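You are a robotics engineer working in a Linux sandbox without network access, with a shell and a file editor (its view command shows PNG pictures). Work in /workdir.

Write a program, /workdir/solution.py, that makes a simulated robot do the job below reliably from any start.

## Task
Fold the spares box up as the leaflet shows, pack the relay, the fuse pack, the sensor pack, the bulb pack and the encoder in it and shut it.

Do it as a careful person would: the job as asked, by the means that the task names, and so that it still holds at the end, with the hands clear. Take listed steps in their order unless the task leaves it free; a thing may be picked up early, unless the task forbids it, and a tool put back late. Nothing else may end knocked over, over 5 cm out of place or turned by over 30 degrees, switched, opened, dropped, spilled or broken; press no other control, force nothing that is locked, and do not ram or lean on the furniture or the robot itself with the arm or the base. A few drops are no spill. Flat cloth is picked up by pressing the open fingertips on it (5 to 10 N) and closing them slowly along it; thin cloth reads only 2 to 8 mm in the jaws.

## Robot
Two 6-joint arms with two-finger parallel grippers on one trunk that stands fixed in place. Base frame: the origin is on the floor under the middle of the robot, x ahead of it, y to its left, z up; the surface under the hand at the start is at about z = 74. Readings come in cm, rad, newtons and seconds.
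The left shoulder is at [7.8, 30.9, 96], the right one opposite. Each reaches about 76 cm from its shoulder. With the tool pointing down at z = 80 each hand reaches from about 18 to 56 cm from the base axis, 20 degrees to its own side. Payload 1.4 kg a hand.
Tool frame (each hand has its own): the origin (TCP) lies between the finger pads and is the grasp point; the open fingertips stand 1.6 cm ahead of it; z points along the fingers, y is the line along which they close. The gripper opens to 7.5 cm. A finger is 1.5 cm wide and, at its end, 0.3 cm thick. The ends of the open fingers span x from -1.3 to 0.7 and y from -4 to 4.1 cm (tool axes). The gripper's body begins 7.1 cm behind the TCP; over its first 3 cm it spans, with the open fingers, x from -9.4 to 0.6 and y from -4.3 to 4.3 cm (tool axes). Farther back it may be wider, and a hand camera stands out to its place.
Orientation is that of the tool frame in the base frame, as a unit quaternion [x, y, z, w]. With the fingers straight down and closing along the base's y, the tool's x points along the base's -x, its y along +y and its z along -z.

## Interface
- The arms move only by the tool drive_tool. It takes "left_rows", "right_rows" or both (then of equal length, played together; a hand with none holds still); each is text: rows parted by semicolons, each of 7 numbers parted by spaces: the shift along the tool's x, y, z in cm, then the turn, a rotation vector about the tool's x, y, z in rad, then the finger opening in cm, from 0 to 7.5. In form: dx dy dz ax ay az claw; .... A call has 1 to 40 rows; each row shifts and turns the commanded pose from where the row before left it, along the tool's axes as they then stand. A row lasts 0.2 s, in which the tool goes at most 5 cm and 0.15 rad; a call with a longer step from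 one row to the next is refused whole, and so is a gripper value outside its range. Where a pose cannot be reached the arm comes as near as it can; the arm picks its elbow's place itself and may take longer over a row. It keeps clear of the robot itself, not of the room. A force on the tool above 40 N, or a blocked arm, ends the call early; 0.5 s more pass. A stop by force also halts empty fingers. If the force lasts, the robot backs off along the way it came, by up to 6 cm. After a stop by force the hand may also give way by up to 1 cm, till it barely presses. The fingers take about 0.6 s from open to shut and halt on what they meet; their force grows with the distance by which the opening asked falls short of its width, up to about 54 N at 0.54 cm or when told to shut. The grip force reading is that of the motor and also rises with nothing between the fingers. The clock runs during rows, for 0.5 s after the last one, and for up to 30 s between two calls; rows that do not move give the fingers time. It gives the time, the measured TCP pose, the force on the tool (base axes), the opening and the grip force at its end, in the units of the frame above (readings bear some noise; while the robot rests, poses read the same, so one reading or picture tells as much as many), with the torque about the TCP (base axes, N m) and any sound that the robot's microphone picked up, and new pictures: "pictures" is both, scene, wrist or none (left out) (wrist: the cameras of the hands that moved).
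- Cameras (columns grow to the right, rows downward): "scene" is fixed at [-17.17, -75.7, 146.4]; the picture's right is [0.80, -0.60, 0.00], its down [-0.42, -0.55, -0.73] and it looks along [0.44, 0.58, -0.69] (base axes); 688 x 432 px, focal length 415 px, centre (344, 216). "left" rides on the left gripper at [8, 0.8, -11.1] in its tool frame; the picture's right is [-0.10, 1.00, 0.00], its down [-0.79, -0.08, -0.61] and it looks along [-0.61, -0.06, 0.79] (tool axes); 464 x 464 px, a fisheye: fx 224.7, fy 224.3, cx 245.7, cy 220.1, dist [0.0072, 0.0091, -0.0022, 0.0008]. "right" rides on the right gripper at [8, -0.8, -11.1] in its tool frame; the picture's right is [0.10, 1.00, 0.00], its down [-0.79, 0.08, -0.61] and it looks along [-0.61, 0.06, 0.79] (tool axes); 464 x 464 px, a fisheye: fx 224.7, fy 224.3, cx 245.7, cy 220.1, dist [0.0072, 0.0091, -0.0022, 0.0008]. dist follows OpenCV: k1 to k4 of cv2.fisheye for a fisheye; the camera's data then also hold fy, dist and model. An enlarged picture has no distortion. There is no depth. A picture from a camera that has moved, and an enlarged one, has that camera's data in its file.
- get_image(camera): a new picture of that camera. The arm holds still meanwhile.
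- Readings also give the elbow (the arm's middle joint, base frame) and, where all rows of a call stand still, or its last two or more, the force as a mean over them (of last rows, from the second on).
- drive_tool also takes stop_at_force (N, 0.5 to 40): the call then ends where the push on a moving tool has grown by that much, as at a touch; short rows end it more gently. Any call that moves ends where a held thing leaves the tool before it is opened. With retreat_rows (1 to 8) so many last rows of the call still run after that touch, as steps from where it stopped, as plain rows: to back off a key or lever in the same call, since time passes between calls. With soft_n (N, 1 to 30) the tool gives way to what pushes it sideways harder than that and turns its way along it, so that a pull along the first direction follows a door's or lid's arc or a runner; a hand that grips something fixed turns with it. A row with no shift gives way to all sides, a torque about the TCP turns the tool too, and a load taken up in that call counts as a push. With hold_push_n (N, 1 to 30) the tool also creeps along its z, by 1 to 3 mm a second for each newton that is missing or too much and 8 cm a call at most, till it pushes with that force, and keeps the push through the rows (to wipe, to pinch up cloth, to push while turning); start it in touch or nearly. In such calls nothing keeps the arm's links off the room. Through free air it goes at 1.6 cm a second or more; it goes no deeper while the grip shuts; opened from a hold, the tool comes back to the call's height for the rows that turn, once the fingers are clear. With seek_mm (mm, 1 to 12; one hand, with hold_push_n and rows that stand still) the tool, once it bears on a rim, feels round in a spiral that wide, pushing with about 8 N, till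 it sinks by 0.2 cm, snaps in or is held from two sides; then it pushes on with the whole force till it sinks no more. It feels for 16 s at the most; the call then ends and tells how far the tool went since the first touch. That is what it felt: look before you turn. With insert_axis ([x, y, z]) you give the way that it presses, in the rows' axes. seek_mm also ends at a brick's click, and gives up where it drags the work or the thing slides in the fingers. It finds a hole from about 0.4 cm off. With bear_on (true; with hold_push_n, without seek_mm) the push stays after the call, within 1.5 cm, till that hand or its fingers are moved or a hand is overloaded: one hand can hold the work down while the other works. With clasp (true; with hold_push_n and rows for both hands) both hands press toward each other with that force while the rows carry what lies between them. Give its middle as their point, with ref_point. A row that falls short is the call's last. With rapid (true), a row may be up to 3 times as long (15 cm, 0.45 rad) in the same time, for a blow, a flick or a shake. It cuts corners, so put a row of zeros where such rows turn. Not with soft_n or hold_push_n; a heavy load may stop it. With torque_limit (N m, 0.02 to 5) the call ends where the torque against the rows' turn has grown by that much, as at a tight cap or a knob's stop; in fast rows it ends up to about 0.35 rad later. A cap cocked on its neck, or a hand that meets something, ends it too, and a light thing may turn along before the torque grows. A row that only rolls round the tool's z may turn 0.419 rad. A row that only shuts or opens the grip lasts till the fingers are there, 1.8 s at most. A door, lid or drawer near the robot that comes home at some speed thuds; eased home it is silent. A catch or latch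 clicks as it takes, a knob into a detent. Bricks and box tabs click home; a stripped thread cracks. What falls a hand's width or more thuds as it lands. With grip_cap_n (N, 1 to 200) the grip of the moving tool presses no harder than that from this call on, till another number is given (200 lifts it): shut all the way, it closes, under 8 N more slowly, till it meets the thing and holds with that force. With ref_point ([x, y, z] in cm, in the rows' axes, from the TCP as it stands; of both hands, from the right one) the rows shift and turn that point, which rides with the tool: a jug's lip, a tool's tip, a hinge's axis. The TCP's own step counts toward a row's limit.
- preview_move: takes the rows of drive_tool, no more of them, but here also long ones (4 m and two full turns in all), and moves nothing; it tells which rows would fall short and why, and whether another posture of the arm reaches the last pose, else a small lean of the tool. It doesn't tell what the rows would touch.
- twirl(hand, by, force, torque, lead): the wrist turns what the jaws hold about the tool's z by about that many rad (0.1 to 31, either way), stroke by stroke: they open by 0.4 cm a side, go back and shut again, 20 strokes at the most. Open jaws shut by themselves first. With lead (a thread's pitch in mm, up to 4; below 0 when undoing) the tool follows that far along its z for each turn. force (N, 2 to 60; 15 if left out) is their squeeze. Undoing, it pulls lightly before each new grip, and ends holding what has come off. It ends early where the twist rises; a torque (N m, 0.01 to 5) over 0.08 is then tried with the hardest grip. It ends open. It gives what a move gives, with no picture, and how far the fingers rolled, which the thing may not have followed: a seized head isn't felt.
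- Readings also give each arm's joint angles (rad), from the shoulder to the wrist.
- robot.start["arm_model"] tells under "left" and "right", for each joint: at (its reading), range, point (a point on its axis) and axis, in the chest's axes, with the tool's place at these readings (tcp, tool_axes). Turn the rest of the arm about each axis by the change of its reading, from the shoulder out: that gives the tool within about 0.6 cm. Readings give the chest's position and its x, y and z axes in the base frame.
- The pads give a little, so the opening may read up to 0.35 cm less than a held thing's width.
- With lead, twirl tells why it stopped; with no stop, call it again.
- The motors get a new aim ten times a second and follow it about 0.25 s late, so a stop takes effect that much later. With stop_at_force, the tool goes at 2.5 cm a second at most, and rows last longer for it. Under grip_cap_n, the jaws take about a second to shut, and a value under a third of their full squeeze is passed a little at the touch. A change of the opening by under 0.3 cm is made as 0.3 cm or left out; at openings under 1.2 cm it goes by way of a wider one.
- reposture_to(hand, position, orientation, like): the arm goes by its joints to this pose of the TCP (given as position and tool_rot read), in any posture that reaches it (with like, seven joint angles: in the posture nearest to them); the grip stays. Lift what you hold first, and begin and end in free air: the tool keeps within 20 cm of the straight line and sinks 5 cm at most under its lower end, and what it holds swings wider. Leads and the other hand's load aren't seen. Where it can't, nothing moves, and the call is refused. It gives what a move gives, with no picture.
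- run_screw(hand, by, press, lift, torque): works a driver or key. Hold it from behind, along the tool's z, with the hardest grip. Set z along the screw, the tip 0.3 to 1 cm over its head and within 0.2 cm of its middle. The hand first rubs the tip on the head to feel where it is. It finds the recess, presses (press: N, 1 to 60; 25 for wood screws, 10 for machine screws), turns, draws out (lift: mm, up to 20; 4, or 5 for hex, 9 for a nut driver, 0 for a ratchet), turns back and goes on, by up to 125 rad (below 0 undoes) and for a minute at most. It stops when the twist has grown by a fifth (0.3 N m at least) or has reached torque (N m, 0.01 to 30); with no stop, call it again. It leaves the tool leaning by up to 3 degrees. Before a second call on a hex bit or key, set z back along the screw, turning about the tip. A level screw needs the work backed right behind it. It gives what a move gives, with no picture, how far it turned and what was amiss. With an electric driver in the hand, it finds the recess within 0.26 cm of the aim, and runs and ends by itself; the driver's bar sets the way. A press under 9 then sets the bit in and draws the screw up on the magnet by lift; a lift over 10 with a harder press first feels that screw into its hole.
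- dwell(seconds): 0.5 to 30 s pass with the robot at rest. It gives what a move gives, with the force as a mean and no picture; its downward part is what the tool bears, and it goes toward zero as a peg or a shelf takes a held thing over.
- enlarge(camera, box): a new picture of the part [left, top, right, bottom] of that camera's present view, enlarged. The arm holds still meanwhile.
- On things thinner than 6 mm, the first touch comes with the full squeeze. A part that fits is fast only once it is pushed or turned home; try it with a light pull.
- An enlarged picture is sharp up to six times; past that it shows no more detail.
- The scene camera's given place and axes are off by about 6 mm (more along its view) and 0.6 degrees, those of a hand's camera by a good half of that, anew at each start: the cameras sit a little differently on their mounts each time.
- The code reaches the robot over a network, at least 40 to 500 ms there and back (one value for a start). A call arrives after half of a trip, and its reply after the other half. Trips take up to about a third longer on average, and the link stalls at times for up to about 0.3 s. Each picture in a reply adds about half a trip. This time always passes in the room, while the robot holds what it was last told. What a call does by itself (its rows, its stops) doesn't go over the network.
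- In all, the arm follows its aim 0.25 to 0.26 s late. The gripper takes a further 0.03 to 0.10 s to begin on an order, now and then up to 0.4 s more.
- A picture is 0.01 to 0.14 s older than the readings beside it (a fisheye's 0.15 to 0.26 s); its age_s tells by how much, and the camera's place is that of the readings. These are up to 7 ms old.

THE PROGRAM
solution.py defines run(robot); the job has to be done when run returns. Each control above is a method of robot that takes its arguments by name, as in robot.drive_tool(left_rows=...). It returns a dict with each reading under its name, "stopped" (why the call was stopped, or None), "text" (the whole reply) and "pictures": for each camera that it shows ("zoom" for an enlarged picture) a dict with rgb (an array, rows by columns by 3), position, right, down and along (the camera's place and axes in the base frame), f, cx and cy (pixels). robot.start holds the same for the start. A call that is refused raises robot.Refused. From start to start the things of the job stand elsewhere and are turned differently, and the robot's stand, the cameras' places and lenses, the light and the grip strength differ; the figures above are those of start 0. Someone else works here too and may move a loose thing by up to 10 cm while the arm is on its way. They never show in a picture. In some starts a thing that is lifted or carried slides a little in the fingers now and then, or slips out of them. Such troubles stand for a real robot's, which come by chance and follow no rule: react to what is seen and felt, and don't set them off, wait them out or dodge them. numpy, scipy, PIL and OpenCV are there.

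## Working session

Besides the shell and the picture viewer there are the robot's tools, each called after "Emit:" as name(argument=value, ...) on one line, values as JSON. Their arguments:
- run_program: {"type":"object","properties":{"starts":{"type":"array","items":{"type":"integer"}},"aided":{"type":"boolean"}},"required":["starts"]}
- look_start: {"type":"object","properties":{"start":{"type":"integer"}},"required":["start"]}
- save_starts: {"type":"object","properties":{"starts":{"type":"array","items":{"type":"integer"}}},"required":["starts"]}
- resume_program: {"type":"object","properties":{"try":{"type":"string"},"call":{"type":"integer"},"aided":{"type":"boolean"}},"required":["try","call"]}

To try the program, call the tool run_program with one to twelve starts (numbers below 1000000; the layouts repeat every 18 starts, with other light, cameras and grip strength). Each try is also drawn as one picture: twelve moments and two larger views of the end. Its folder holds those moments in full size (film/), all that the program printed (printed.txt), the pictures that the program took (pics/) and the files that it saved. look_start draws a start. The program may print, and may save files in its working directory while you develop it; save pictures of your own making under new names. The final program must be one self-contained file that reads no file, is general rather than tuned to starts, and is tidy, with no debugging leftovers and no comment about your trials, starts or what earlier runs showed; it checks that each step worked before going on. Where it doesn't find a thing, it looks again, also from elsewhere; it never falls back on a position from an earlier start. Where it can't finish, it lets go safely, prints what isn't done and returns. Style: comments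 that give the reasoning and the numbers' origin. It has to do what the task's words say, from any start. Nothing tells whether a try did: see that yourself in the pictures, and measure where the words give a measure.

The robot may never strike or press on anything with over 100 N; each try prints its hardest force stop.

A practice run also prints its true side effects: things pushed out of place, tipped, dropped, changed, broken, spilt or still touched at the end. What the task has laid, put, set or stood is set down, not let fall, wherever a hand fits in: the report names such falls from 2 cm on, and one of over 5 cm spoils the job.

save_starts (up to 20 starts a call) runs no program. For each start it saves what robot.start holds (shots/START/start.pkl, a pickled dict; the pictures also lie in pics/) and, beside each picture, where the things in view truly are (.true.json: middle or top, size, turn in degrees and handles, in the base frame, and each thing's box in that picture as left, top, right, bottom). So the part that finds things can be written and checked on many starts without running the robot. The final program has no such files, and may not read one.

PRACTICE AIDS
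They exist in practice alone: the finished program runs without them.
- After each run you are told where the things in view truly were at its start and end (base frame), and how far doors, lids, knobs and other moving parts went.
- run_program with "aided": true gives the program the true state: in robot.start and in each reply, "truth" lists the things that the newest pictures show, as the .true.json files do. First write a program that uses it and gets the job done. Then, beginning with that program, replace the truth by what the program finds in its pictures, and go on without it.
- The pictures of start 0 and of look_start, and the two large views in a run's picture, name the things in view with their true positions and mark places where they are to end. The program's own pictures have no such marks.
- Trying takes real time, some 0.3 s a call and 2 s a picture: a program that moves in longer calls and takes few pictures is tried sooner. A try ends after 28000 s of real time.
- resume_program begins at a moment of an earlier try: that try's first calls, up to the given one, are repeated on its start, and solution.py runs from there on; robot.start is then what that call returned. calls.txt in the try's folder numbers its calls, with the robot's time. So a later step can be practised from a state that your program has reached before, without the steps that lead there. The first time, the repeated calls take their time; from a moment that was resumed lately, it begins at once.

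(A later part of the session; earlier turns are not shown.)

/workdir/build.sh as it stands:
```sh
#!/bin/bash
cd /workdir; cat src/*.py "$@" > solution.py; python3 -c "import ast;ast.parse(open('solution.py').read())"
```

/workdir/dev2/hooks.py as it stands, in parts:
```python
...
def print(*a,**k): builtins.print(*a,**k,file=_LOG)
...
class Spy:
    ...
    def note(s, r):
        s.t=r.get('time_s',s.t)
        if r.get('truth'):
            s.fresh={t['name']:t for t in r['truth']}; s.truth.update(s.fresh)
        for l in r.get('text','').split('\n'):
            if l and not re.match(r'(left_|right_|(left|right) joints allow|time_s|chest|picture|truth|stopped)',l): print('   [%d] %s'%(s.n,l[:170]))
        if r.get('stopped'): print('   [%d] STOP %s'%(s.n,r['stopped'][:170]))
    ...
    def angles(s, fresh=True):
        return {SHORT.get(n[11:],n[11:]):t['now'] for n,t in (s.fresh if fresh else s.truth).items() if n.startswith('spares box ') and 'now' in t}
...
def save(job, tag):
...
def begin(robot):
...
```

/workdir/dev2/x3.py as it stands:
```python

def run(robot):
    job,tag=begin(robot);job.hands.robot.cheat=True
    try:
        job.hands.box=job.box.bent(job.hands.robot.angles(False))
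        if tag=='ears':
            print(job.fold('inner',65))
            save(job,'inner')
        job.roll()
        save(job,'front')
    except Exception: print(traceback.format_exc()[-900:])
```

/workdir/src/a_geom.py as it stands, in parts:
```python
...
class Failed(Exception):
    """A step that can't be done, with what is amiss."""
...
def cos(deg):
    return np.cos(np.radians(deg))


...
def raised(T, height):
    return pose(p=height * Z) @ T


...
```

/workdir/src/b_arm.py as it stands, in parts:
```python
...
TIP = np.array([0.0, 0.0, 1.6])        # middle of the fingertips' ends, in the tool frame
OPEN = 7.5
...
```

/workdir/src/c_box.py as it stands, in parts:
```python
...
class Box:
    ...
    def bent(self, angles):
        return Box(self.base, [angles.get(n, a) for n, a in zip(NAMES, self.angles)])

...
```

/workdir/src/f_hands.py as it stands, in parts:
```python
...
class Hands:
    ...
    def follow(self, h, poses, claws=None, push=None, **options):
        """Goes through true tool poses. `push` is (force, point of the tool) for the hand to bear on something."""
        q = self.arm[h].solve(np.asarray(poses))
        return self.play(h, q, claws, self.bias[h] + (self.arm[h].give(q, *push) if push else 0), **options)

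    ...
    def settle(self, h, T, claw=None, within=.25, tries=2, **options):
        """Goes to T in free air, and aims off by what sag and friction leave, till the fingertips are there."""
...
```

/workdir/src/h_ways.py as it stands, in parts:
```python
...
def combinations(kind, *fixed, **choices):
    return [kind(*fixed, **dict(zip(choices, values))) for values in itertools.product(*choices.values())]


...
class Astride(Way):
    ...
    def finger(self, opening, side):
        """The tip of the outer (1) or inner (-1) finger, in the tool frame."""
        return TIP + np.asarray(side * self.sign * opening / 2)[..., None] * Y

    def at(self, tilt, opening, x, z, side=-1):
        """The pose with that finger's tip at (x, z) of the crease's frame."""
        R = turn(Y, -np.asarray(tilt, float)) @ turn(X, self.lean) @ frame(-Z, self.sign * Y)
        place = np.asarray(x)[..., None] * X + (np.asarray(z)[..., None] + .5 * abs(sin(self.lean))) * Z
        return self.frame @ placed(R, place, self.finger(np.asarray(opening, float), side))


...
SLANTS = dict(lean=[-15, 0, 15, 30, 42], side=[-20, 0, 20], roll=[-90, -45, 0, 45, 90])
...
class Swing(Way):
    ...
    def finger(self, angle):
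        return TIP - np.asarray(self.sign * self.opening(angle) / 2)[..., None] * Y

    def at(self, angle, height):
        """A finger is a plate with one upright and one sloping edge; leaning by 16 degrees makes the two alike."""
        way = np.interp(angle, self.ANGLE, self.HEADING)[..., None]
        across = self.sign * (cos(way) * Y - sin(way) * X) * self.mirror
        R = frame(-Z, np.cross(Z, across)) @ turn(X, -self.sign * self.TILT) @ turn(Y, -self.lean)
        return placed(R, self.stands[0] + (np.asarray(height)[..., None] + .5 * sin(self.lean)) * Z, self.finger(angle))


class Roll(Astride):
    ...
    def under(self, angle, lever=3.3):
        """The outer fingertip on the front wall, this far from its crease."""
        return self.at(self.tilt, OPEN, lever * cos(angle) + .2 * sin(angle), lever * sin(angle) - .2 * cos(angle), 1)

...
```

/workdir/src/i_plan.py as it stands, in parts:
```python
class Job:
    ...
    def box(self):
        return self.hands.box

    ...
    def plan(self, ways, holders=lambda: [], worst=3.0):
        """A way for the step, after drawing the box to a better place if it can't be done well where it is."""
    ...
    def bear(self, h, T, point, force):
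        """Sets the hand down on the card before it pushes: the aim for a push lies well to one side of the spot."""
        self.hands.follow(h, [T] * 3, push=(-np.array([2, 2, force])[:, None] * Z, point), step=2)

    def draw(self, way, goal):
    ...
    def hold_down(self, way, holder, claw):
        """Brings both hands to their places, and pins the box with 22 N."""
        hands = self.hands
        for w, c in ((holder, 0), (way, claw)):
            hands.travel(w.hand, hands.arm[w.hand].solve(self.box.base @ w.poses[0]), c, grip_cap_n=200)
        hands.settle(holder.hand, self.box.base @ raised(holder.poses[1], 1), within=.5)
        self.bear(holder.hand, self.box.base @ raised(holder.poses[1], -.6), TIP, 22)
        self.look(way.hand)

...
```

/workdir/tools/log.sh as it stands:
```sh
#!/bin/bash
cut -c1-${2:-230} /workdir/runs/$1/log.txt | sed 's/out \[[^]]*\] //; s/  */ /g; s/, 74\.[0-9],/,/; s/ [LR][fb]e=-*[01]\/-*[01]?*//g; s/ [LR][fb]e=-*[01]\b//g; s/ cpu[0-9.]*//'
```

Emit:
resume_program(try="029_start17", call=248, aided=true)

```text
start 17: the program ran to its end; ended at 522 s after 26 calls; force stops 1, the hardest at 40 N; side effects: spares front is still touched; spares roll is still touched; spares inner is still touched; picture: runs/030_start17/film.png
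truly, at the start (base frame, cm): spares box middle [39.9, -12.5, 74.1], turned 154.0 degrees; relay middle [29.3, 21.8, 75.1], turned 90.0 degrees; spares box inside top [39.8, -12.7, 74.3], turned 154.0 degrees; fuse pack middle [22.9, 12.3, 74.9], turned 36.0 degrees; sensor pack middle [33.9, 12.2, 75.1], turned 84.0 degrees; bulb pack middle [66.1, 18.2, 75.0], turned -96.0 degrees; encoder middle [55.9, 17.6, 75.2], turned 4.0 degrees; spares box right side middle [29.0, -7.2, 74.1], turned to 0.0 degrees (shut 90.0, open 0.0); processor middle [41.1, 28.2, 76.0], turned -90.0 degrees; processor fan middle [30.1, 31.0, 74.7], turned -90.0 degrees; spares box right front ear middle [33.8, 2.4, 74.1], turned to -0.0 degrees (shut 90.0, open 0.0); spares box right back ear middle [24.4, -16.6, 74.1], turned to 0.0 degrees (shut 90.0, open 0.0); coin cell middle [47.1, 28.2, 76.0], turned -90.0 degrees; spares box front wall middle [44.5, -3.0, 74.1], turned to -0.0 degrees (shut 90.0, open 0.0); spares box back wall middle [35.2, -22.0, 74.1], turned to -0.0 degrees (shut 90.0, open 0.0); spares box wall top middle [45.7, -0.6, 74.1], turned to -0.0 degrees (shut 90.0, open 0.0)
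truly, at the end (base frame, cm): spares box middle [36.1, -18.7, 74.2], turned 164.0 degrees; spares box inside top [36.1, -18.8, 74.3], turned 164.0 degrees; sensor pack middle [33.9, 12.2, 75.1], turned 84.0 degrees; bulb pack middle [66.1, 18.2, 75.0], turned -96.0 degrees; encoder middle [55.9, 17.6, 75.2], turned 4.0 degrees; spares box wall top middle [39.3, -7.5, 78.0], turned to 9.4 degrees (shut 90.0, open 0.0); spares box inner wall middle [39.2, -7.7, 80.6], turned to 42.8 degrees (shut 90.0, open 0.0); spares box front wall middle [38.8, -9.2, 75.9], turned to 47.4 degrees (shut 90.0, open 0.0); spares box right front ear middle [31.0, -8.3, 77.3], turned to 74.3 degrees (shut 90.0, open 0.0); spares box right side middle [26.1, -15.8, 76.4], turned to 71.5 degrees (shut 90.0, open 0.0); spares box right back ear middle [26.2, -24.6, 77.3], turned to 77.7 degrees (shut 90.0, open 0.0); spares box left front ear middle [46.3, -12.3, 77.4], turned to 68.7 degrees (shut 90.0, open 0.0); spares box back wall middle [33.2, -28.8, 74.2], turned to -0.0 degrees (shut 90.0, open 0.0); spares box left side middle [46.3, -21.6, 76.4], turned to 67.7 degrees (shut 90.0, open 0.0); spares box left back ear middle [41.6, -29.5, 77.3], turned to 66.7 degrees (shut 90.0, open 0.0); spares box lid middle [30.4, -38.5, 74.1], turned to 0.0 degrees (shut 90.0, open 0.0)
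truly, parts that move: spares box right side turns from 90 (shut) to 0 (open) degrees: 0 at the start, 0 to 84.6 on the way, 71.5 at the end; spares box right front ear turns from 90 (shut) to 0 (open) degrees: -0 at the start, -0 to 121.8 on the way, 74.3 at the end; spares box right back ear turns from 90 (shut) to 0 (open) degrees: 0 at the start, 0 to 77.8 on the way, 77.7 at the end; spares box front wall turns from 90 (shut) to 0 (open) degrees: -0 at the start, -0 to 97.6 on the way, 47.4 at the end; spares box back wall turns from 90 (shut) to 0 (open) degrees: -0 at the start, -0.1 to 0.3 on the way, -0 at the end; spares box wall top turns from 90 (shut) to 0 (open) degrees: -0 at the start, -0 to 17.8 on the way, 9.4 at the end; spares box inner wall turns from 90 (shut) to 0 (open) degrees: 65.4 at the start, 42.8 to 103.8 on the way, 42.8 at the end; spares box left front ear turns from 90 (shut) to 0 (open) degrees: 68.6 at the start, 68.4 to 121.7 on the way, 68.7 at the end
```

```bash
cd /workdir && tools/log.sh 030_start17 | sed 's/ [LR]be=[0-9\/?]*//g' | head -60
```

```text
restored /workdir/runs/029_start17/ck_248_front.pkl 0.000
roll 2 1 0 -45 [[3. 5. 0.15]] 0.5306614386781839
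 [252] stops so far: 1, the hardest at 40 N
 [252] STOP stopped in row 3 (right hand): the force on the tool passed its limit at 40 N (the readings are from after the stop); the commanded pose is now the measured one
 [253] stops so far: 1, the hardest at 40 N
 look[253 495s] l ok d [-0.02 0.04 -0. ] -0.4 at [ 36.8 -14.4] 163 true (37.6, -14.5, 164.0, 0) front=49/50 top=11/11 inner=66/66 Rside=73/73 Rfe=75/75 Lside=71/70? Lfe=72/72
 [254] stops so far: 1, the hardest at 40 N
 [255] stops so far: 1, the hardest at 40 N
 [256] stops so far: 1, the hardest at 40 N
 [257] stops so far: 1, the hardest at 40 N
 [258] stops so far: 1, the hardest at 40 N
 under: in [-2.47 -0.09 6.65] tilt -45.1 op 7.51 g0 F [3 0 0]
 [259] stops so far: 1, the hardest at 40 N
 lag [-0.61 -0.59 1.09] F [3.5 1.24 2.93] op 7.51 g0 T[259 502s] (36.4, -17.9, 165.0, 0) top=12 inner=75 front=56 Rfe=76 Rside=72 Lfe=74
 [260] stops so far: 1, the hardest at 40 N
 lag [-0.17 -1.11 -0.61] F [4.12 0.87 7.4 ] op 7.51 g0 T[260 503s] (36.4, -18.3, 165.0, 0) inner=66 top=11 front=51 Rfe=75 Rside=72 Lfe=71 Lside=68
 [261] stops so far: 1, the hardest at 40 N
 lag [ 0.09 -0.65 -0.74] F [ 3.66 -2.18 6.84] op 7.51 g0 T[261 504s] (36.4, -18.3, 165.0, 0) inner=66 top=11 front=51 Rside=72 Rfe=75 Lfe=71 Lside=68
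 [262] stops so far: 1, the hardest at 40 N
 lag [ 0.47 0.02 -0.44] F [ 5.33 -4.84 6.59] op 7.51 g0 T[262 506s] (36.4, -18.3, 165.0, 0) inner=66 top=11 front=51 Rside=72 Rfe=75 Lfe=71 Lside=68
 [263] stops so far: 1, the hardest at 40 N
 lag [-0.35 0.7 0.81] F [ 6.52 -4.79 3.21] op 4.51 g0 T[263 508s] (36.3, -18.3, 165.0, 0) inner=66 top=10 front=36 Rfe=74 Rside=72 Lfe=69 Lside=68
 [264] stops so far: 1, the hardest at 40 N
 lag [0.07 0.38 0.39] F [ 1.99 -0.69 1.95] op 4.51 g0 T[264 509s] (36.4, -18.3, 165.0, 0) inner=65 top=10 front=39 Rside=72 Rfe=74 Lfe=69 Lside=68
 [265] stops so far: 1, the hardest at 40 N
 lag [ 0.04 -0.42 -0.41] F [ 2.53 -0.47 2.95] op 4.51 g0 T[265 510s] (36.3, -18.3, 165.0, 0) inner=65 top=10 front=39 Rfe=74 Rside=72 Lfe=69 Lside=68
 [266] stops so far: 1, the hardest at 40 N
 lag [ 0.04 -0.12 0.19] F [0.65 1.02 1.19] op 4.51 g0 T[266 511s] (36.3, -18.4, 165.0, 0) inner=65 top=10 front=39 Rfe=74 Rside=72 Lfe=69 Lside=68
 [267] stops so far: 1, the hardest at 40 N
 lag [-0.02 -0.28 -0.14] F [ 3.02 -1.07 3.57] op 4.22 g0 T[267 512s] (36.3, -18.4, 165.0, 0) inner=65 top=10 front=39 Rfe=74 Rside=72 Lfe=69 Lside=68
 [268] stops so far: 1, the hardest at 40 N
 lag [ 0.03 -0.09 -0.11] F [ 1.71 -0.49 2.56] op 4.22 g0 T[268 513s] (36.3, -18.4, 165.0, 0) inner=65 top=10 front=39 Rfe=74 Rside=72 Lfe=69 Lside=68
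 [269] stops so far: 1, the hardest at 40 N
 lag [ 0.29 -0.2 -0.11] F [ 1.57 -0.51 2.37] op 3.40 g0 T[269 515s] (36.3, -18.4, 165.0, 0) inner=65 top=10 front=39 Rfe=74 Rside=72 Lfe=69 Lside=68
 [270] stops so far: 1, the hardest at 40 N
 lag [ 0.11 -0.01 -0.02] F [ 2.67 -0.64 2.75] op 3.40 g0 T[270 516s] (36.3, -18.4, 165.0, 0) inner=65 top=10 front=39 Rfe=74 Rside=72 Lfe=69 Lside=68
 [271] stops so far: 1, the hardest at 40 N
 lag [ 0.13 -0.24 0.09] F [ 3.1 -0.77 3.09] op 2.63 g0 T[271 517s] (36.3, -18.4, 165.0, 0) top=10 inner=65 front=39 Rfe=74 Rside=72 Lfe=69 Lside=68
 [272] stops so far: 1, the hardest at 40 N
 lag [ 0.21 -0.55 -0.49] F [ 3.61 -1.02 3.8 ] op 1.55 g3 T[272 519s] (36.2, -18.6, 165.0, 0) top=9 inner=59 front=41 Rfe=74 Rside=72 Lfe=68 Lside=68
 [273] stops so far: 1, the hardest at 40 N
 lag [ 0.32 -0.29 -0.35] F [ 5.33 -2.47 3.62] op 1.63 g5 T[273 520s] (36.2, -18.6, 165.0, 0) top=12 inner=59 front=37 Rfe=74 Rside=72 Lfe=68 Lside=68
 [274] stops so far: 1, the hardest at 40 N
 [274] STOP stopped in row 1 (left hand): the held thing left the tool; the commanded pose is now the measured one
Traceback (most recent call last):
 File "solution.py", line 1351, in run
 job.roll()
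 ~~~~~~~~^^
 File "solution.py", line 1237, in roll
 extra = self.strive(h, base @ poses, claws, 5 * inward - 3 * Z, extra, 2, pictures="both")
 File "solution.py", line 1196, in strive
 raise Failed("the %s hand was stopped" % h)
<run_path>.Failed: the left hand was stopped
```

```bash
cd /workdir && python3 - <<'EOF'
s=open('src/i_plan.py').read()
s=s.replace('''        self.hands.follow(h, [T] * 3, push=(-np.array([2, 2, force])[:, None] * Z, point), step=2)
''','''        # The force is reckoned from the motors, so friction and a fast ramp can take it to the robot's limit of 40 N.
        for share in (1, .8, .65):
            if not self.hands.follow(h, [T] * 4, push=(-np.array([2, 2, .6 * force, force])[:, None] * share * Z, point), step=1.2):
                print("    bear", self.hands.now[h + "_force"])
                return force * share
        raise Failed("the %s hand can't bear on the card" % h)
''')
s=s.replace("raised(holder.poses[1], -.6), TIP, 22)","raised(holder.poses[1], -.5), TIP, holder.force)")
open('src/i_plan.py','w').write(s)
s=open('dev2/hooks.py').read()
s=s.replace("time_s|chest","stops so far|time_s|chest")
open('dev2/hooks.py','w').write(s)
EOF
./build.sh dev2/hooks.py dev2/x3.py
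```

```text
(no output)
```

Emit:
resume_program(try="029_start17", call=248, aided=true)

```text
start 17: the program ran to its end; ended at 533 s after 34 calls; force stops 0; side effects: none; picture: runs/031_start17/film.png
truly, at the start (base frame, cm): spares box middle [39.9, -12.5, 74.1], turned 154.0 degrees; relay middle [29.3, 21.8, 75.1], turned 90.0 degrees; spares box inside top [39.8, -12.7, 74.3], turned 154.0 degrees; fuse pack middle [22.9, 12.3, 74.9], turned 36.0 degrees; sensor pack middle [33.9, 12.2, 75.1], turned 84.0 degrees; bulb pack middle [66.1, 18.2, 75.0], turned -96.0 degrees; encoder middle [55.9, 17.6, 75.2], turned 4.0 degrees; spares box right side middle [29.0, -7.2, 74.1], turned to 0.0 degrees (shut 90.0, open 0.0); processor middle [41.1, 28.2, 76.0], turned -90.0 degrees; processor fan middle [30.1, 31.0, 74.7], turned -90.0 degrees; spares box right front ear middle [33.8, 2.4, 74.1], turned to -0.0 degrees (shut 90.0, open 0.0); spares box right back ear middle [24.4, -16.6, 74.1], turned to 0.0 degrees (shut 90.0, open 0.0); coin cell middle [47.1, 28.2, 76.0], turned -90.0 degrees; spares box front wall middle [44.5, -3.0, 74.1], turned to -0.0 degrees (shut 90.0, open 0.0); spares box back wall middle [35.2, -22.0, 74.1], turned to -0.0 degrees (shut 90.0, open 0.0); spares box wall top middle [45.7, -0.6, 74.1], turned to -0.0 degrees (shut 90.0, open 0.0)
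truly, at the end (base frame, cm): spares box middle [37.6, -14.5, 74.1], turned 164.0 degrees; relay middle [29.3, 21.8, 75.1], turned 90.0 degrees; spares box inside top [37.6, -14.6, 74.3], turned 164.0 degrees; fuse pack middle [22.9, 12.3, 74.9], turned 36.0 degrees; sensor pack middle [33.9, 12.2, 75.1], turned 84.0 degrees; bulb pack middle [66.1, 18.2, 75.0], turned -96.0 degrees; encoder middle [55.9, 17.6, 75.2], turned 4.0 degrees; spares box inner wall middle [40.3, -5.1, 80.4], turned to 66.0 degrees (shut 90.0, open 0.0); spares box right back ear middle [27.7, -20.3, 77.2], turned to 77.7 degrees (shut 90.0, open 0.0); spares box wall top middle [40.7, -3.8, 78.3], turned to 10.8 degrees (shut 90.0, open 0.0); spares box front wall middle [40.3, -5.3, 76.1], turned to 53.8 degrees (shut 90.0, open 0.0); spares box back wall middle [34.7, -24.6, 74.2], turned to 0.2 degrees (shut 90.0, open 0.0); spares box right front ear middle [32.7, -4.1, 77.3], turned to 75.5 degrees (shut 90.0, open 0.0); spares box right side middle [27.7, -11.6, 76.5], turned to 72.9 degrees (shut 90.0, open 0.0); spares box left front ear middle [47.5, -8.4, 77.4], turned to 74.0 degrees (shut 90.0, open 0.0); spares box left back ear middle [42.9, -25.3, 77.2], turned to 66.7 degrees (shut 90.0, open 0.0)
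truly, parts that move: spares box right side turns from 90 (shut) to 0 (open) degrees: 0 at the start, 0 to 76.7 on the way, 72.9 at the end; spares box right front ear turns from 90 (shut) to 0 (open) degrees: -0 at the start, -0 to 120.6 on the way, 75.5 at the end; spares box right back ear turns from 90 (shut) to 0 (open) degrees: 0 at the start, 0 to 77.7 on the way, 77.7 at the end; spares box front wall turns from 90 (shut) to 0 (open) degrees: -0 at the start, -0 to 96.7 on the way, 53.8 at the end; spares box back wall turns from 90 (shut) to 0 (open) degrees: -0 at the start, -0 to 0.3 on the way, 0.2 at the end; spares box wall top turns from 90 (shut) to 0 (open) degrees: -0 at the start, -0 to 15.7 on the way, 10.8 at the end; spares box inner wall turns from 90 (shut) to 0 (open) degrees: 66 at the start, 55.3 to 77.2 on the way, 66 at the end; spares box left back ear turns from 90 (shut) to 0 (open) degrees: 66.7 at the start, 66.7 to 66.7 on the way, 66.7 at the end
```

```bash
cd /workdir && tools/log.sh 031_start17 | sed 's/ [LR]be=[0-9\/?]*//g' | head -60
```

```text
restored /workdir/runs/029_start17/ck_248_front.pkl 0.000
roll 2 1 0 -45 [[3. 5. 0.15]] 0.5306614386781839
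 bear [-0.5, -2.5, 28.0]
 look[253 496s] l ok d [-0.05 -0.04 0.01] 0.2 at [ 36.9 -14.3] 163 true (37.6, -14.5, 164.0, 0) front=49/50 top=11/11 inner=66/66 Rside=73/73 Rfe=75/75 Lside=71/70 Lfe=72/72
 under: in [-2.61 0.2 6.59] tilt -45.1 op 7.51 g0 F [-8 4 2]
 lag [-0.66 -0.68 1.12] F [ 0.76 4.7 -1.81] op 7.51 g0 T[259 503s] (37.6, -14.5, 164.0, 0) inner=66 top=11 front=53 Rfe=75 Rside=70 Lfe=72 Lside=68
 lag [-0.59 0.08 1.13] F [0.33 4.44 2.18] op 7.51 g0 T[260 504s] (37.6, -14.5, 164.0, 0) inner=64 top=10 front=74 Rfe=83 Rside=68 Lfe=84 Lside=65
 lag [-0.42 0.02 0.66] F [-1.07 4.33 4.49] op 7.51 g0 T[261 506s] (37.6, -14.5, 164.0, 0) inner=62 top=10 front=77 Rfe=85 Rside=68 Lfe=87 Lside=65
 lag [-0.26 0.03 0.2 ] F [0.16 2.41 6.91] op 7.51 g0 T[262 507s] (37.6, -14.5, 164.0, 0) inner=60 top=9 front=81 Rfe=89 Rside=68 Lfe=91 Lside=65
 lag [ 0.61 -0.31 -0.68] F [0.82 1.44 4.83] op 4.51 g1 T[263 509s] (37.6, -14.5, 164.0, 0) inner=55 top=7 front=88 Rfe=97 Rside=69 Lfe=99 Lside=66
 lag [ 0.57 -0.3 -0.72] F [-0.83 3.65 2.46] op 4.51 g1 T[264 510s] (37.6, -14.5, 164.0, 0) inner=56 top=9 front=87 Rfe=96 Rside=69 Lfe=98 Lside=67
 lag [ 0.49 -0.49 -1.51] F [-0.65 3.25 0.61] op 4.51 g0 T[265 511s] (37.6, -14.5, 164.0, 0) inner=57 top=9 front=90 Rfe=100 Rside=70 Lfe=103 Lside=68
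 lag [ 0.51 -0.53 -1.27] F [-1.4 4.09 -3.85] op 4.51 g1 T[266 512s] (37.6, -14.5, 164.0, 0) inner=58 top=9 front=91 Rfe=102 Rside=70 Lfe=105 Lside=68
 lag [ 0.45 -0.93 -1.64] F [ 1.17 2.34 -5.32] op 4.25 g0 T[267 514s] (37.6, -14.5, 164.0, 0) inner=60 top=10 front=96 Rfe=111 Rside=72 Lfe=114 Lside=70
 lag [ 0.5 -0.89 -1.49] F [ -2.17 5.59 -11.47] op 4.25 g0 T[268 515s] (37.6, -14.5, 164.0, 0) inner=61 top=10 front=96 Rfe=112 Rside=73 Lfe=115 Lside=71
 lag [ 0.45 -1.03 -2.09] F [ 0.25 3.3 -13.45] op 3.59 g11 T[269 516s] (37.6, -14.5, 164.0, 0) inner=65 top=9 front=97 Rfe=114 Rside=74 Lfe=117 Lside=72
 lag [ 0.53 -0.94 -2.11] F [ 2.49 1.68 -14.04] op 3.55 g10 T[270 518s] (37.6, -14.5, 164.0, 0) inner=66 top=10 front=96 Rfe=114 Rside=74 Lfe=117 Lside=73
 lag [ 0.58 -0.99 -2.72] F [ 3.87 0.02 -13.86] op 2.63 g1 T[271 519s] (37.6, -14.5, 164.0, 0) inner=67 top=12 front=96 Rfe=116 Rside=75 Lfe=119 Lside=74
 lag [ 0.66 -0.9 -2.78] F [ 1.95 -0.34 -13.75] op 2.63 g1 T[272 520s] (37.6, -14.5, 164.0, 0) inner=67 top=13 front=96 Rfe=116 Rside=75 Lfe=119 Lside=74
 lag [ 0.8 -0.96 -3.12] F [ 1.96 -1.81 -13.63] op 1.63 g6 T[273 521s] (37.6, -14.5, 164.0, 0) inner=67 top=14 front=96 Rfe=120 Rside=75 Lfe=120 Lside=75
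 lag [ 0.76 -0.92 -3.04] F [ 2.17 -3.01 -13.84] op 1.63 g5 T[274 522s] (37.6, -14.5, 164.0, 0) inner=68 top=14 front=96 Rfe=121 Rside=76 Lfe=120 Lside=76
 lag [ 0.8 -0.96 -3.05] F [ 1.51 -3.61 -14.04] op 1.15 g6 T[275 523s] (37.6, -14.5, 164.0, 0) top=14 inner=68 front=96 Rfe=120 Rside=76 Lfe=120 Lside=76
 lag [ 0.94 -0.99 -3.18] F [ 0.98 -4.44 -14.05] op 1.15 g7 T[276 524s] (37.6, -14.5, 164.0, 0) top=14 inner=68 front=96 Rfe=120 Rside=76 Lfe=120 Lside=76
 pinched: in [-0.72 -0.96 4.82] tilt -0.7 op 0.00 g41 F [-3 -2 26]
 eased: in [-1.16 -0.76 5.11] tilt -1.4 op 0.00 g42 F [-5 7 11] T[278 527s] (37.6, -14.5, 164.0, 0) top=16 inner=70 front=92 Rfe=115 Rside=75 Lfe=115 Lside=75
 look[282 533s] l BAD d [0. 0. 0.] -0.0 at [ 36.9 -14.3] 163 true (37.6, -14.5, 164.0, 0) front=90/54 top=90/11 inner=90/66 Rside=90/73 Rfe=90/76 Lside=90/70? Lfe=90/74
CK 282 front 533s
```

```bash
cd /workdir && cat > dev2/x4.py <<'EOF'

def run(robot):
    job,tag=begin(robot);job.hands.robot.cheat=True
    self=job;hands=job.hands;spy=hands.robot
    try:
        job.hands.box=job.box.bent(job.hands.robot.angles(False))
        spots = [(0,5)]
        way,holder = self.plan(lambda: combinations(Roll, hand=["left"], station=[-2, 0, 2], sign=[1, -1], lean=[-30, -15, 0, 15, 30], tilt=[-45, -38]),
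                          lambda: combinations(Press, hands, 2 * Y, hand=["right"], spot=spots, **SLANTS))
        h=way.hand
        self.hold_down(way, holder, OPEN)
        base = self.box.base
        inward, outer = base[:3, 1], way.finger(OPEN, 1)
        angle = self.box["front"]
        hands.settle(h, base @ way.at(way.tilt, OPEN, 4 + 3.5 * cos(angle), 1, 1), within=.2)
        hands.settle(h, base @ way.under(angle - 18), within=.2, tries=1)
        hands.follow(h,base@way.under(np.array([50,60,70,80,90,90])),push=(4*inward+3*Z,outer),step=1.2,pictures='both')
        self.tell(way,'up')
        save(job,'up')
        hands.follow(h,base@way.at(-42,5.2,-3.8,6.8),5.2,push=(4*inward,outer),step=1.2,still=2,pictures='both')
        self.tell(way,'closed')
        for F,z,tilt,op in((5,6,-35,5),(10,5.5,-28,4.6),(15,5,-22,4.4),(20,4.5,-20,4.3),(24,4,-20,4.3),(24,3,-15,4.2),(24,2,-10,4.1)):
            hands.follow(h,base@way.at(tilt,op,-3.9,z),op,push=(2*inward-F*Z,way.finger(op,-1)),step=1,still=1,pictures='both')
            self.tell(way,'press %d'%F)
    except Exception: print(traceback.format_exc()[-900:])
EOF
./build.sh dev2/hooks.py dev2/x4.py; sed -i 's/s\/out \\\[\[^\]\]\*\\\] \/\/; //' tools/log.sh; cat tools/log.sh
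```

```text
#!/bin/bash
cut -c1-${2:-230} /workdir/runs/$1/log.txt | sed 's/  */ /g; s/, 74\.[0-9],/,/; s/ [LR][fb]e=-*[01]\/-*[01]?*//g; s/ [LR][fb]e=-*[01]\b//g; s/ cpu[0-9.]*//'
```

Emit:
resume_program(try="031_start17", call=282, aided=true)

```text
start 17: the program ran to its end; ended at 564 s after 19 calls; force stops 0; side effects: spares is still touched; spares inner is still touched; picture: runs/032_start17/film.png
truly, at the start (base frame, cm): spares box middle [39.9, -12.5, 74.1], turned 154.0 degrees; relay middle [29.3, 21.8, 75.1], turned 90.0 degrees; spares box inside top [39.8, -12.7, 74.3], turned 154.0 degrees; fuse pack middle [22.9, 12.3, 74.9], turned 36.0 degrees; sensor pack middle [33.9, 12.2, 75.1], turned 84.0 degrees; bulb pack middle [66.1, 18.2, 75.0], turned -96.0 degrees; encoder middle [55.9, 17.6, 75.2], turned 4.0 degrees; spares box right side middle [29.0, -7.2, 74.1], turned to 0.0 degrees (shut 90.0, open 0.0); processor middle [41.1, 28.2, 76.0], turned -90.0 degrees; processor fan middle [30.1, 31.0, 74.7], turned -90.0 degrees; spares box right front ear middle [33.8, 2.4, 74.1], turned to -0.0 degrees (shut 90.0, open 0.0); spares box right back ear middle [24.4, -16.6, 74.1], turned to 0.0 degrees (shut 90.0, open 0.0); coin cell middle [47.1, 28.2, 76.0], turned -90.0 degrees; spares box front wall middle [44.5, -3.0, 74.1], turned to -0.0 degrees (shut 90.0, open 0.0); spares box back wall middle [35.2, -22.0, 74.1], turned to -0.0 degrees (shut 90.0, open 0.0); spares box wall top middle [45.7, -0.6, 74.1], turned to -0.0 degrees (shut 90.0, open 0.0)
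truly, at the end (base frame, cm): spares box middle [37.3, -14.6, 74.1], turned 164.0 degrees; relay middle [29.3, 21.8, 75.1], turned 90.0 degrees; spares box inside top [37.3, -14.8, 74.3], turned 164.0 degrees; fuse pack middle [22.9, 12.3, 74.9], turned 36.0 degrees; sensor pack middle [33.9, 12.2, 75.1], turned 84.0 degrees; bulb pack middle [66.1, 18.2, 75.0], turned -96.0 degrees; encoder middle [55.9, 17.6, 75.2], turned 4.0 degrees; spares box inner wall middle [38.7, -9.4, 79.7], turned to 71.8 degrees (shut 90.0, open 0.0); spares box wall top middle [39.4, -7.1, 79.3], turned to 14.3 degrees (shut 90.0, open 0.0); spares box front wall middle [39.5, -6.9, 76.6], turned to 92.5 degrees (shut 90.0, open 0.0); spares box back wall middle [34.5, -24.8, 74.1], turned to 0.0 degrees (shut 90.0, open 0.0); spares box right front ear middle [31.8, -6.1, 77.1], turned to 112.4 degrees (shut 90.0, open 0.0); spares box right back ear middle [27.7, -20.7, 77.1], turned to 77.7 degrees (shut 90.0, open 0.0); spares box left back ear middle [42.5, -25.3, 77.1], turned to 66.7 degrees (shut 90.0, open 0.0); spares box left front ear middle [46.5, -10.4, 77.1], turned to 116.8 degrees (shut 90.0, open 0.0); spares box right side middle [27.5, -11.9, 76.5], turned to 76.8 degrees (shut 90.0, open 0.0)
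truly, parts that move: spares box right side turns from 90 (shut) to 0 (open) degrees: 0 at the start, 0 to 76.8 on the way, 76.8 at the end; spares box right front ear turns from 90 (shut) to 0 (open) degrees: -0 at the start, -0 to 120.6 on the way, 112.4 at the end; spares box right back ear turns from 90 (shut) to 0 (open) degrees: 0 at the start, 0 to 77.7 on the way, 77.7 at the end; spares box front wall turns from 90 (shut) to 0 (open) degrees: -0 at the start, -0 to 96.8 on the way, 92.5 at the end; spares box back wall turns from 90 (shut) to 0 (open) degrees: -0 at the start, -0 to 0.3 on the way, 0 at the end; spares box wall top turns from 90 (shut) to 0 (open) degrees: -0 at the start, -0 to 16.1 on the way, 14.3 at the end; spares box inner wall turns from 90 (shut) to 0 (open) degrees: 66 at the start, 53.8 to 77.2 on the way, 71.8 at the end; spares box left back ear turns from 90 (shut) to 0 (open) degrees: 66.7 at the start, 66.7 to 66.7 on the way, 66.7 at the end
```

```bash
cd /workdir && tools/log.sh 032_start17 | sed 's/ [LR]be=[0-9\/?]*//g' | head -60
```

```text
restored /workdir/runs/031_start17/ck_282_front.pkl 0.000
 bear [-1.0, -1.7, 27.6]
 look[287 543s] l ok d [-0.02 0.02 -0.01] 0.0 at [ 36.9 -14.3] 163 true (37.6, -14.5, 164.0, 0) front=54/54 top=11/11 inner=66/66 Rside=73/73 Rfe=76/76 Lside=71/70 Lfe=74/74
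 up: in [-5.45 0.33 8.09] out [-0.22 0.42 2.7 ] tilt -45.9 op 7.51 g0 F [-2 6 -4] T[293 550s] (37.6, -14.5, 164.0, 0) inner=57 top=8 front=86 Rfe=96 Lfe=98 Rside=68 Lside=66
CK 293 up 550s
 closed: in [-4.45 0.33 6.99] out [-0.68 0.4 3.39] tilt -43.7 op 5.22 g1 F [-3 6 0] T[294 552s] (37.6, -14.5, 164.0, 0) top=7 inner=54 front=95 Rfe=107 Lfe=109 Rside=69 Lside=67
 press 5: in [-4.47 0.29 5.99] out [-0.51 0.28 3.13] tilt -35.7 op 4.88 g0 F [-4 4 6] T[295 554s] (37.6, -14.5, 164.0, 0) top=9 inner=60 front=96 Rfe=112 Lfe=115 Rside=72 Lside=70
 press 10: in [-4.56 0.28 5.66] out [-0.53 0.22 3.4 ] tilt -29.3 op 4.62 g2 F [-4 6 10] T[296 556s] (37.6, -14.5, 164.0, 0) top=10 inner=62 front=97 Rfe=115 Lfe=117 Rside=73 Lside=71
 press 15: in [-4.54 0.32 5.26] out [-0.5 0.29 3.52] tilt -23.4 op 4.40 g2 F [-3 6 17] T[297 558s] (37.6, -14.5, 164.0, 0) inner=63 top=12 front=97 Rfe=116 Lfe=118 Rside=74 Lside=72
 press 20: in [-4.54 0.34 4.92] out [-0.44 0.32 3.31] tilt -21.5 op 4.40 g3 F [ 0 3 21] T[298 559s] (37.6, -14.5, 164.0, 0) inner=63 top=15 front=96 Rfe=118 Lfe=120 Rside=75 Lside=74
 press 24: in [-4.42 0.47 4.53] out [-0.31 0.45 2.97] tilt -20.8 op 4.40 g4 F [ 0 3 26] T[299 561s] (37.6, -14.5, 164.0, 0) inner=65 top=16 front=96 Rfe=120 Lfe=122 Rside=76 Lside=75
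 press 24: in [-4.45 0.56 4.26] out [-0.4 0.54 2.96] tilt -17.8 op 4.25 g9 F [-2 6 28] T[300 562s] (37.6, -14.5, 164.0, 0) inner=69 top=15 front=96 Rfe=120 Lfe=122 Rside=77 Lside=76
 [301] STOP stopped in row 3 (left hand): the arm was blocked (hand on something outside); the commanded pose is now the measured one
 press 24: in [-4.62 0.58 5.42] out [-0.62 0.59 4.34] tilt -15.1 op 4.14 g0 F [1 2 4] T[301 564s] (37.3, -14.6, 164.0, 0) inner=72 top=14 front=92 Rfe=112 Lfe=117 Rside=77 Lside=76
```

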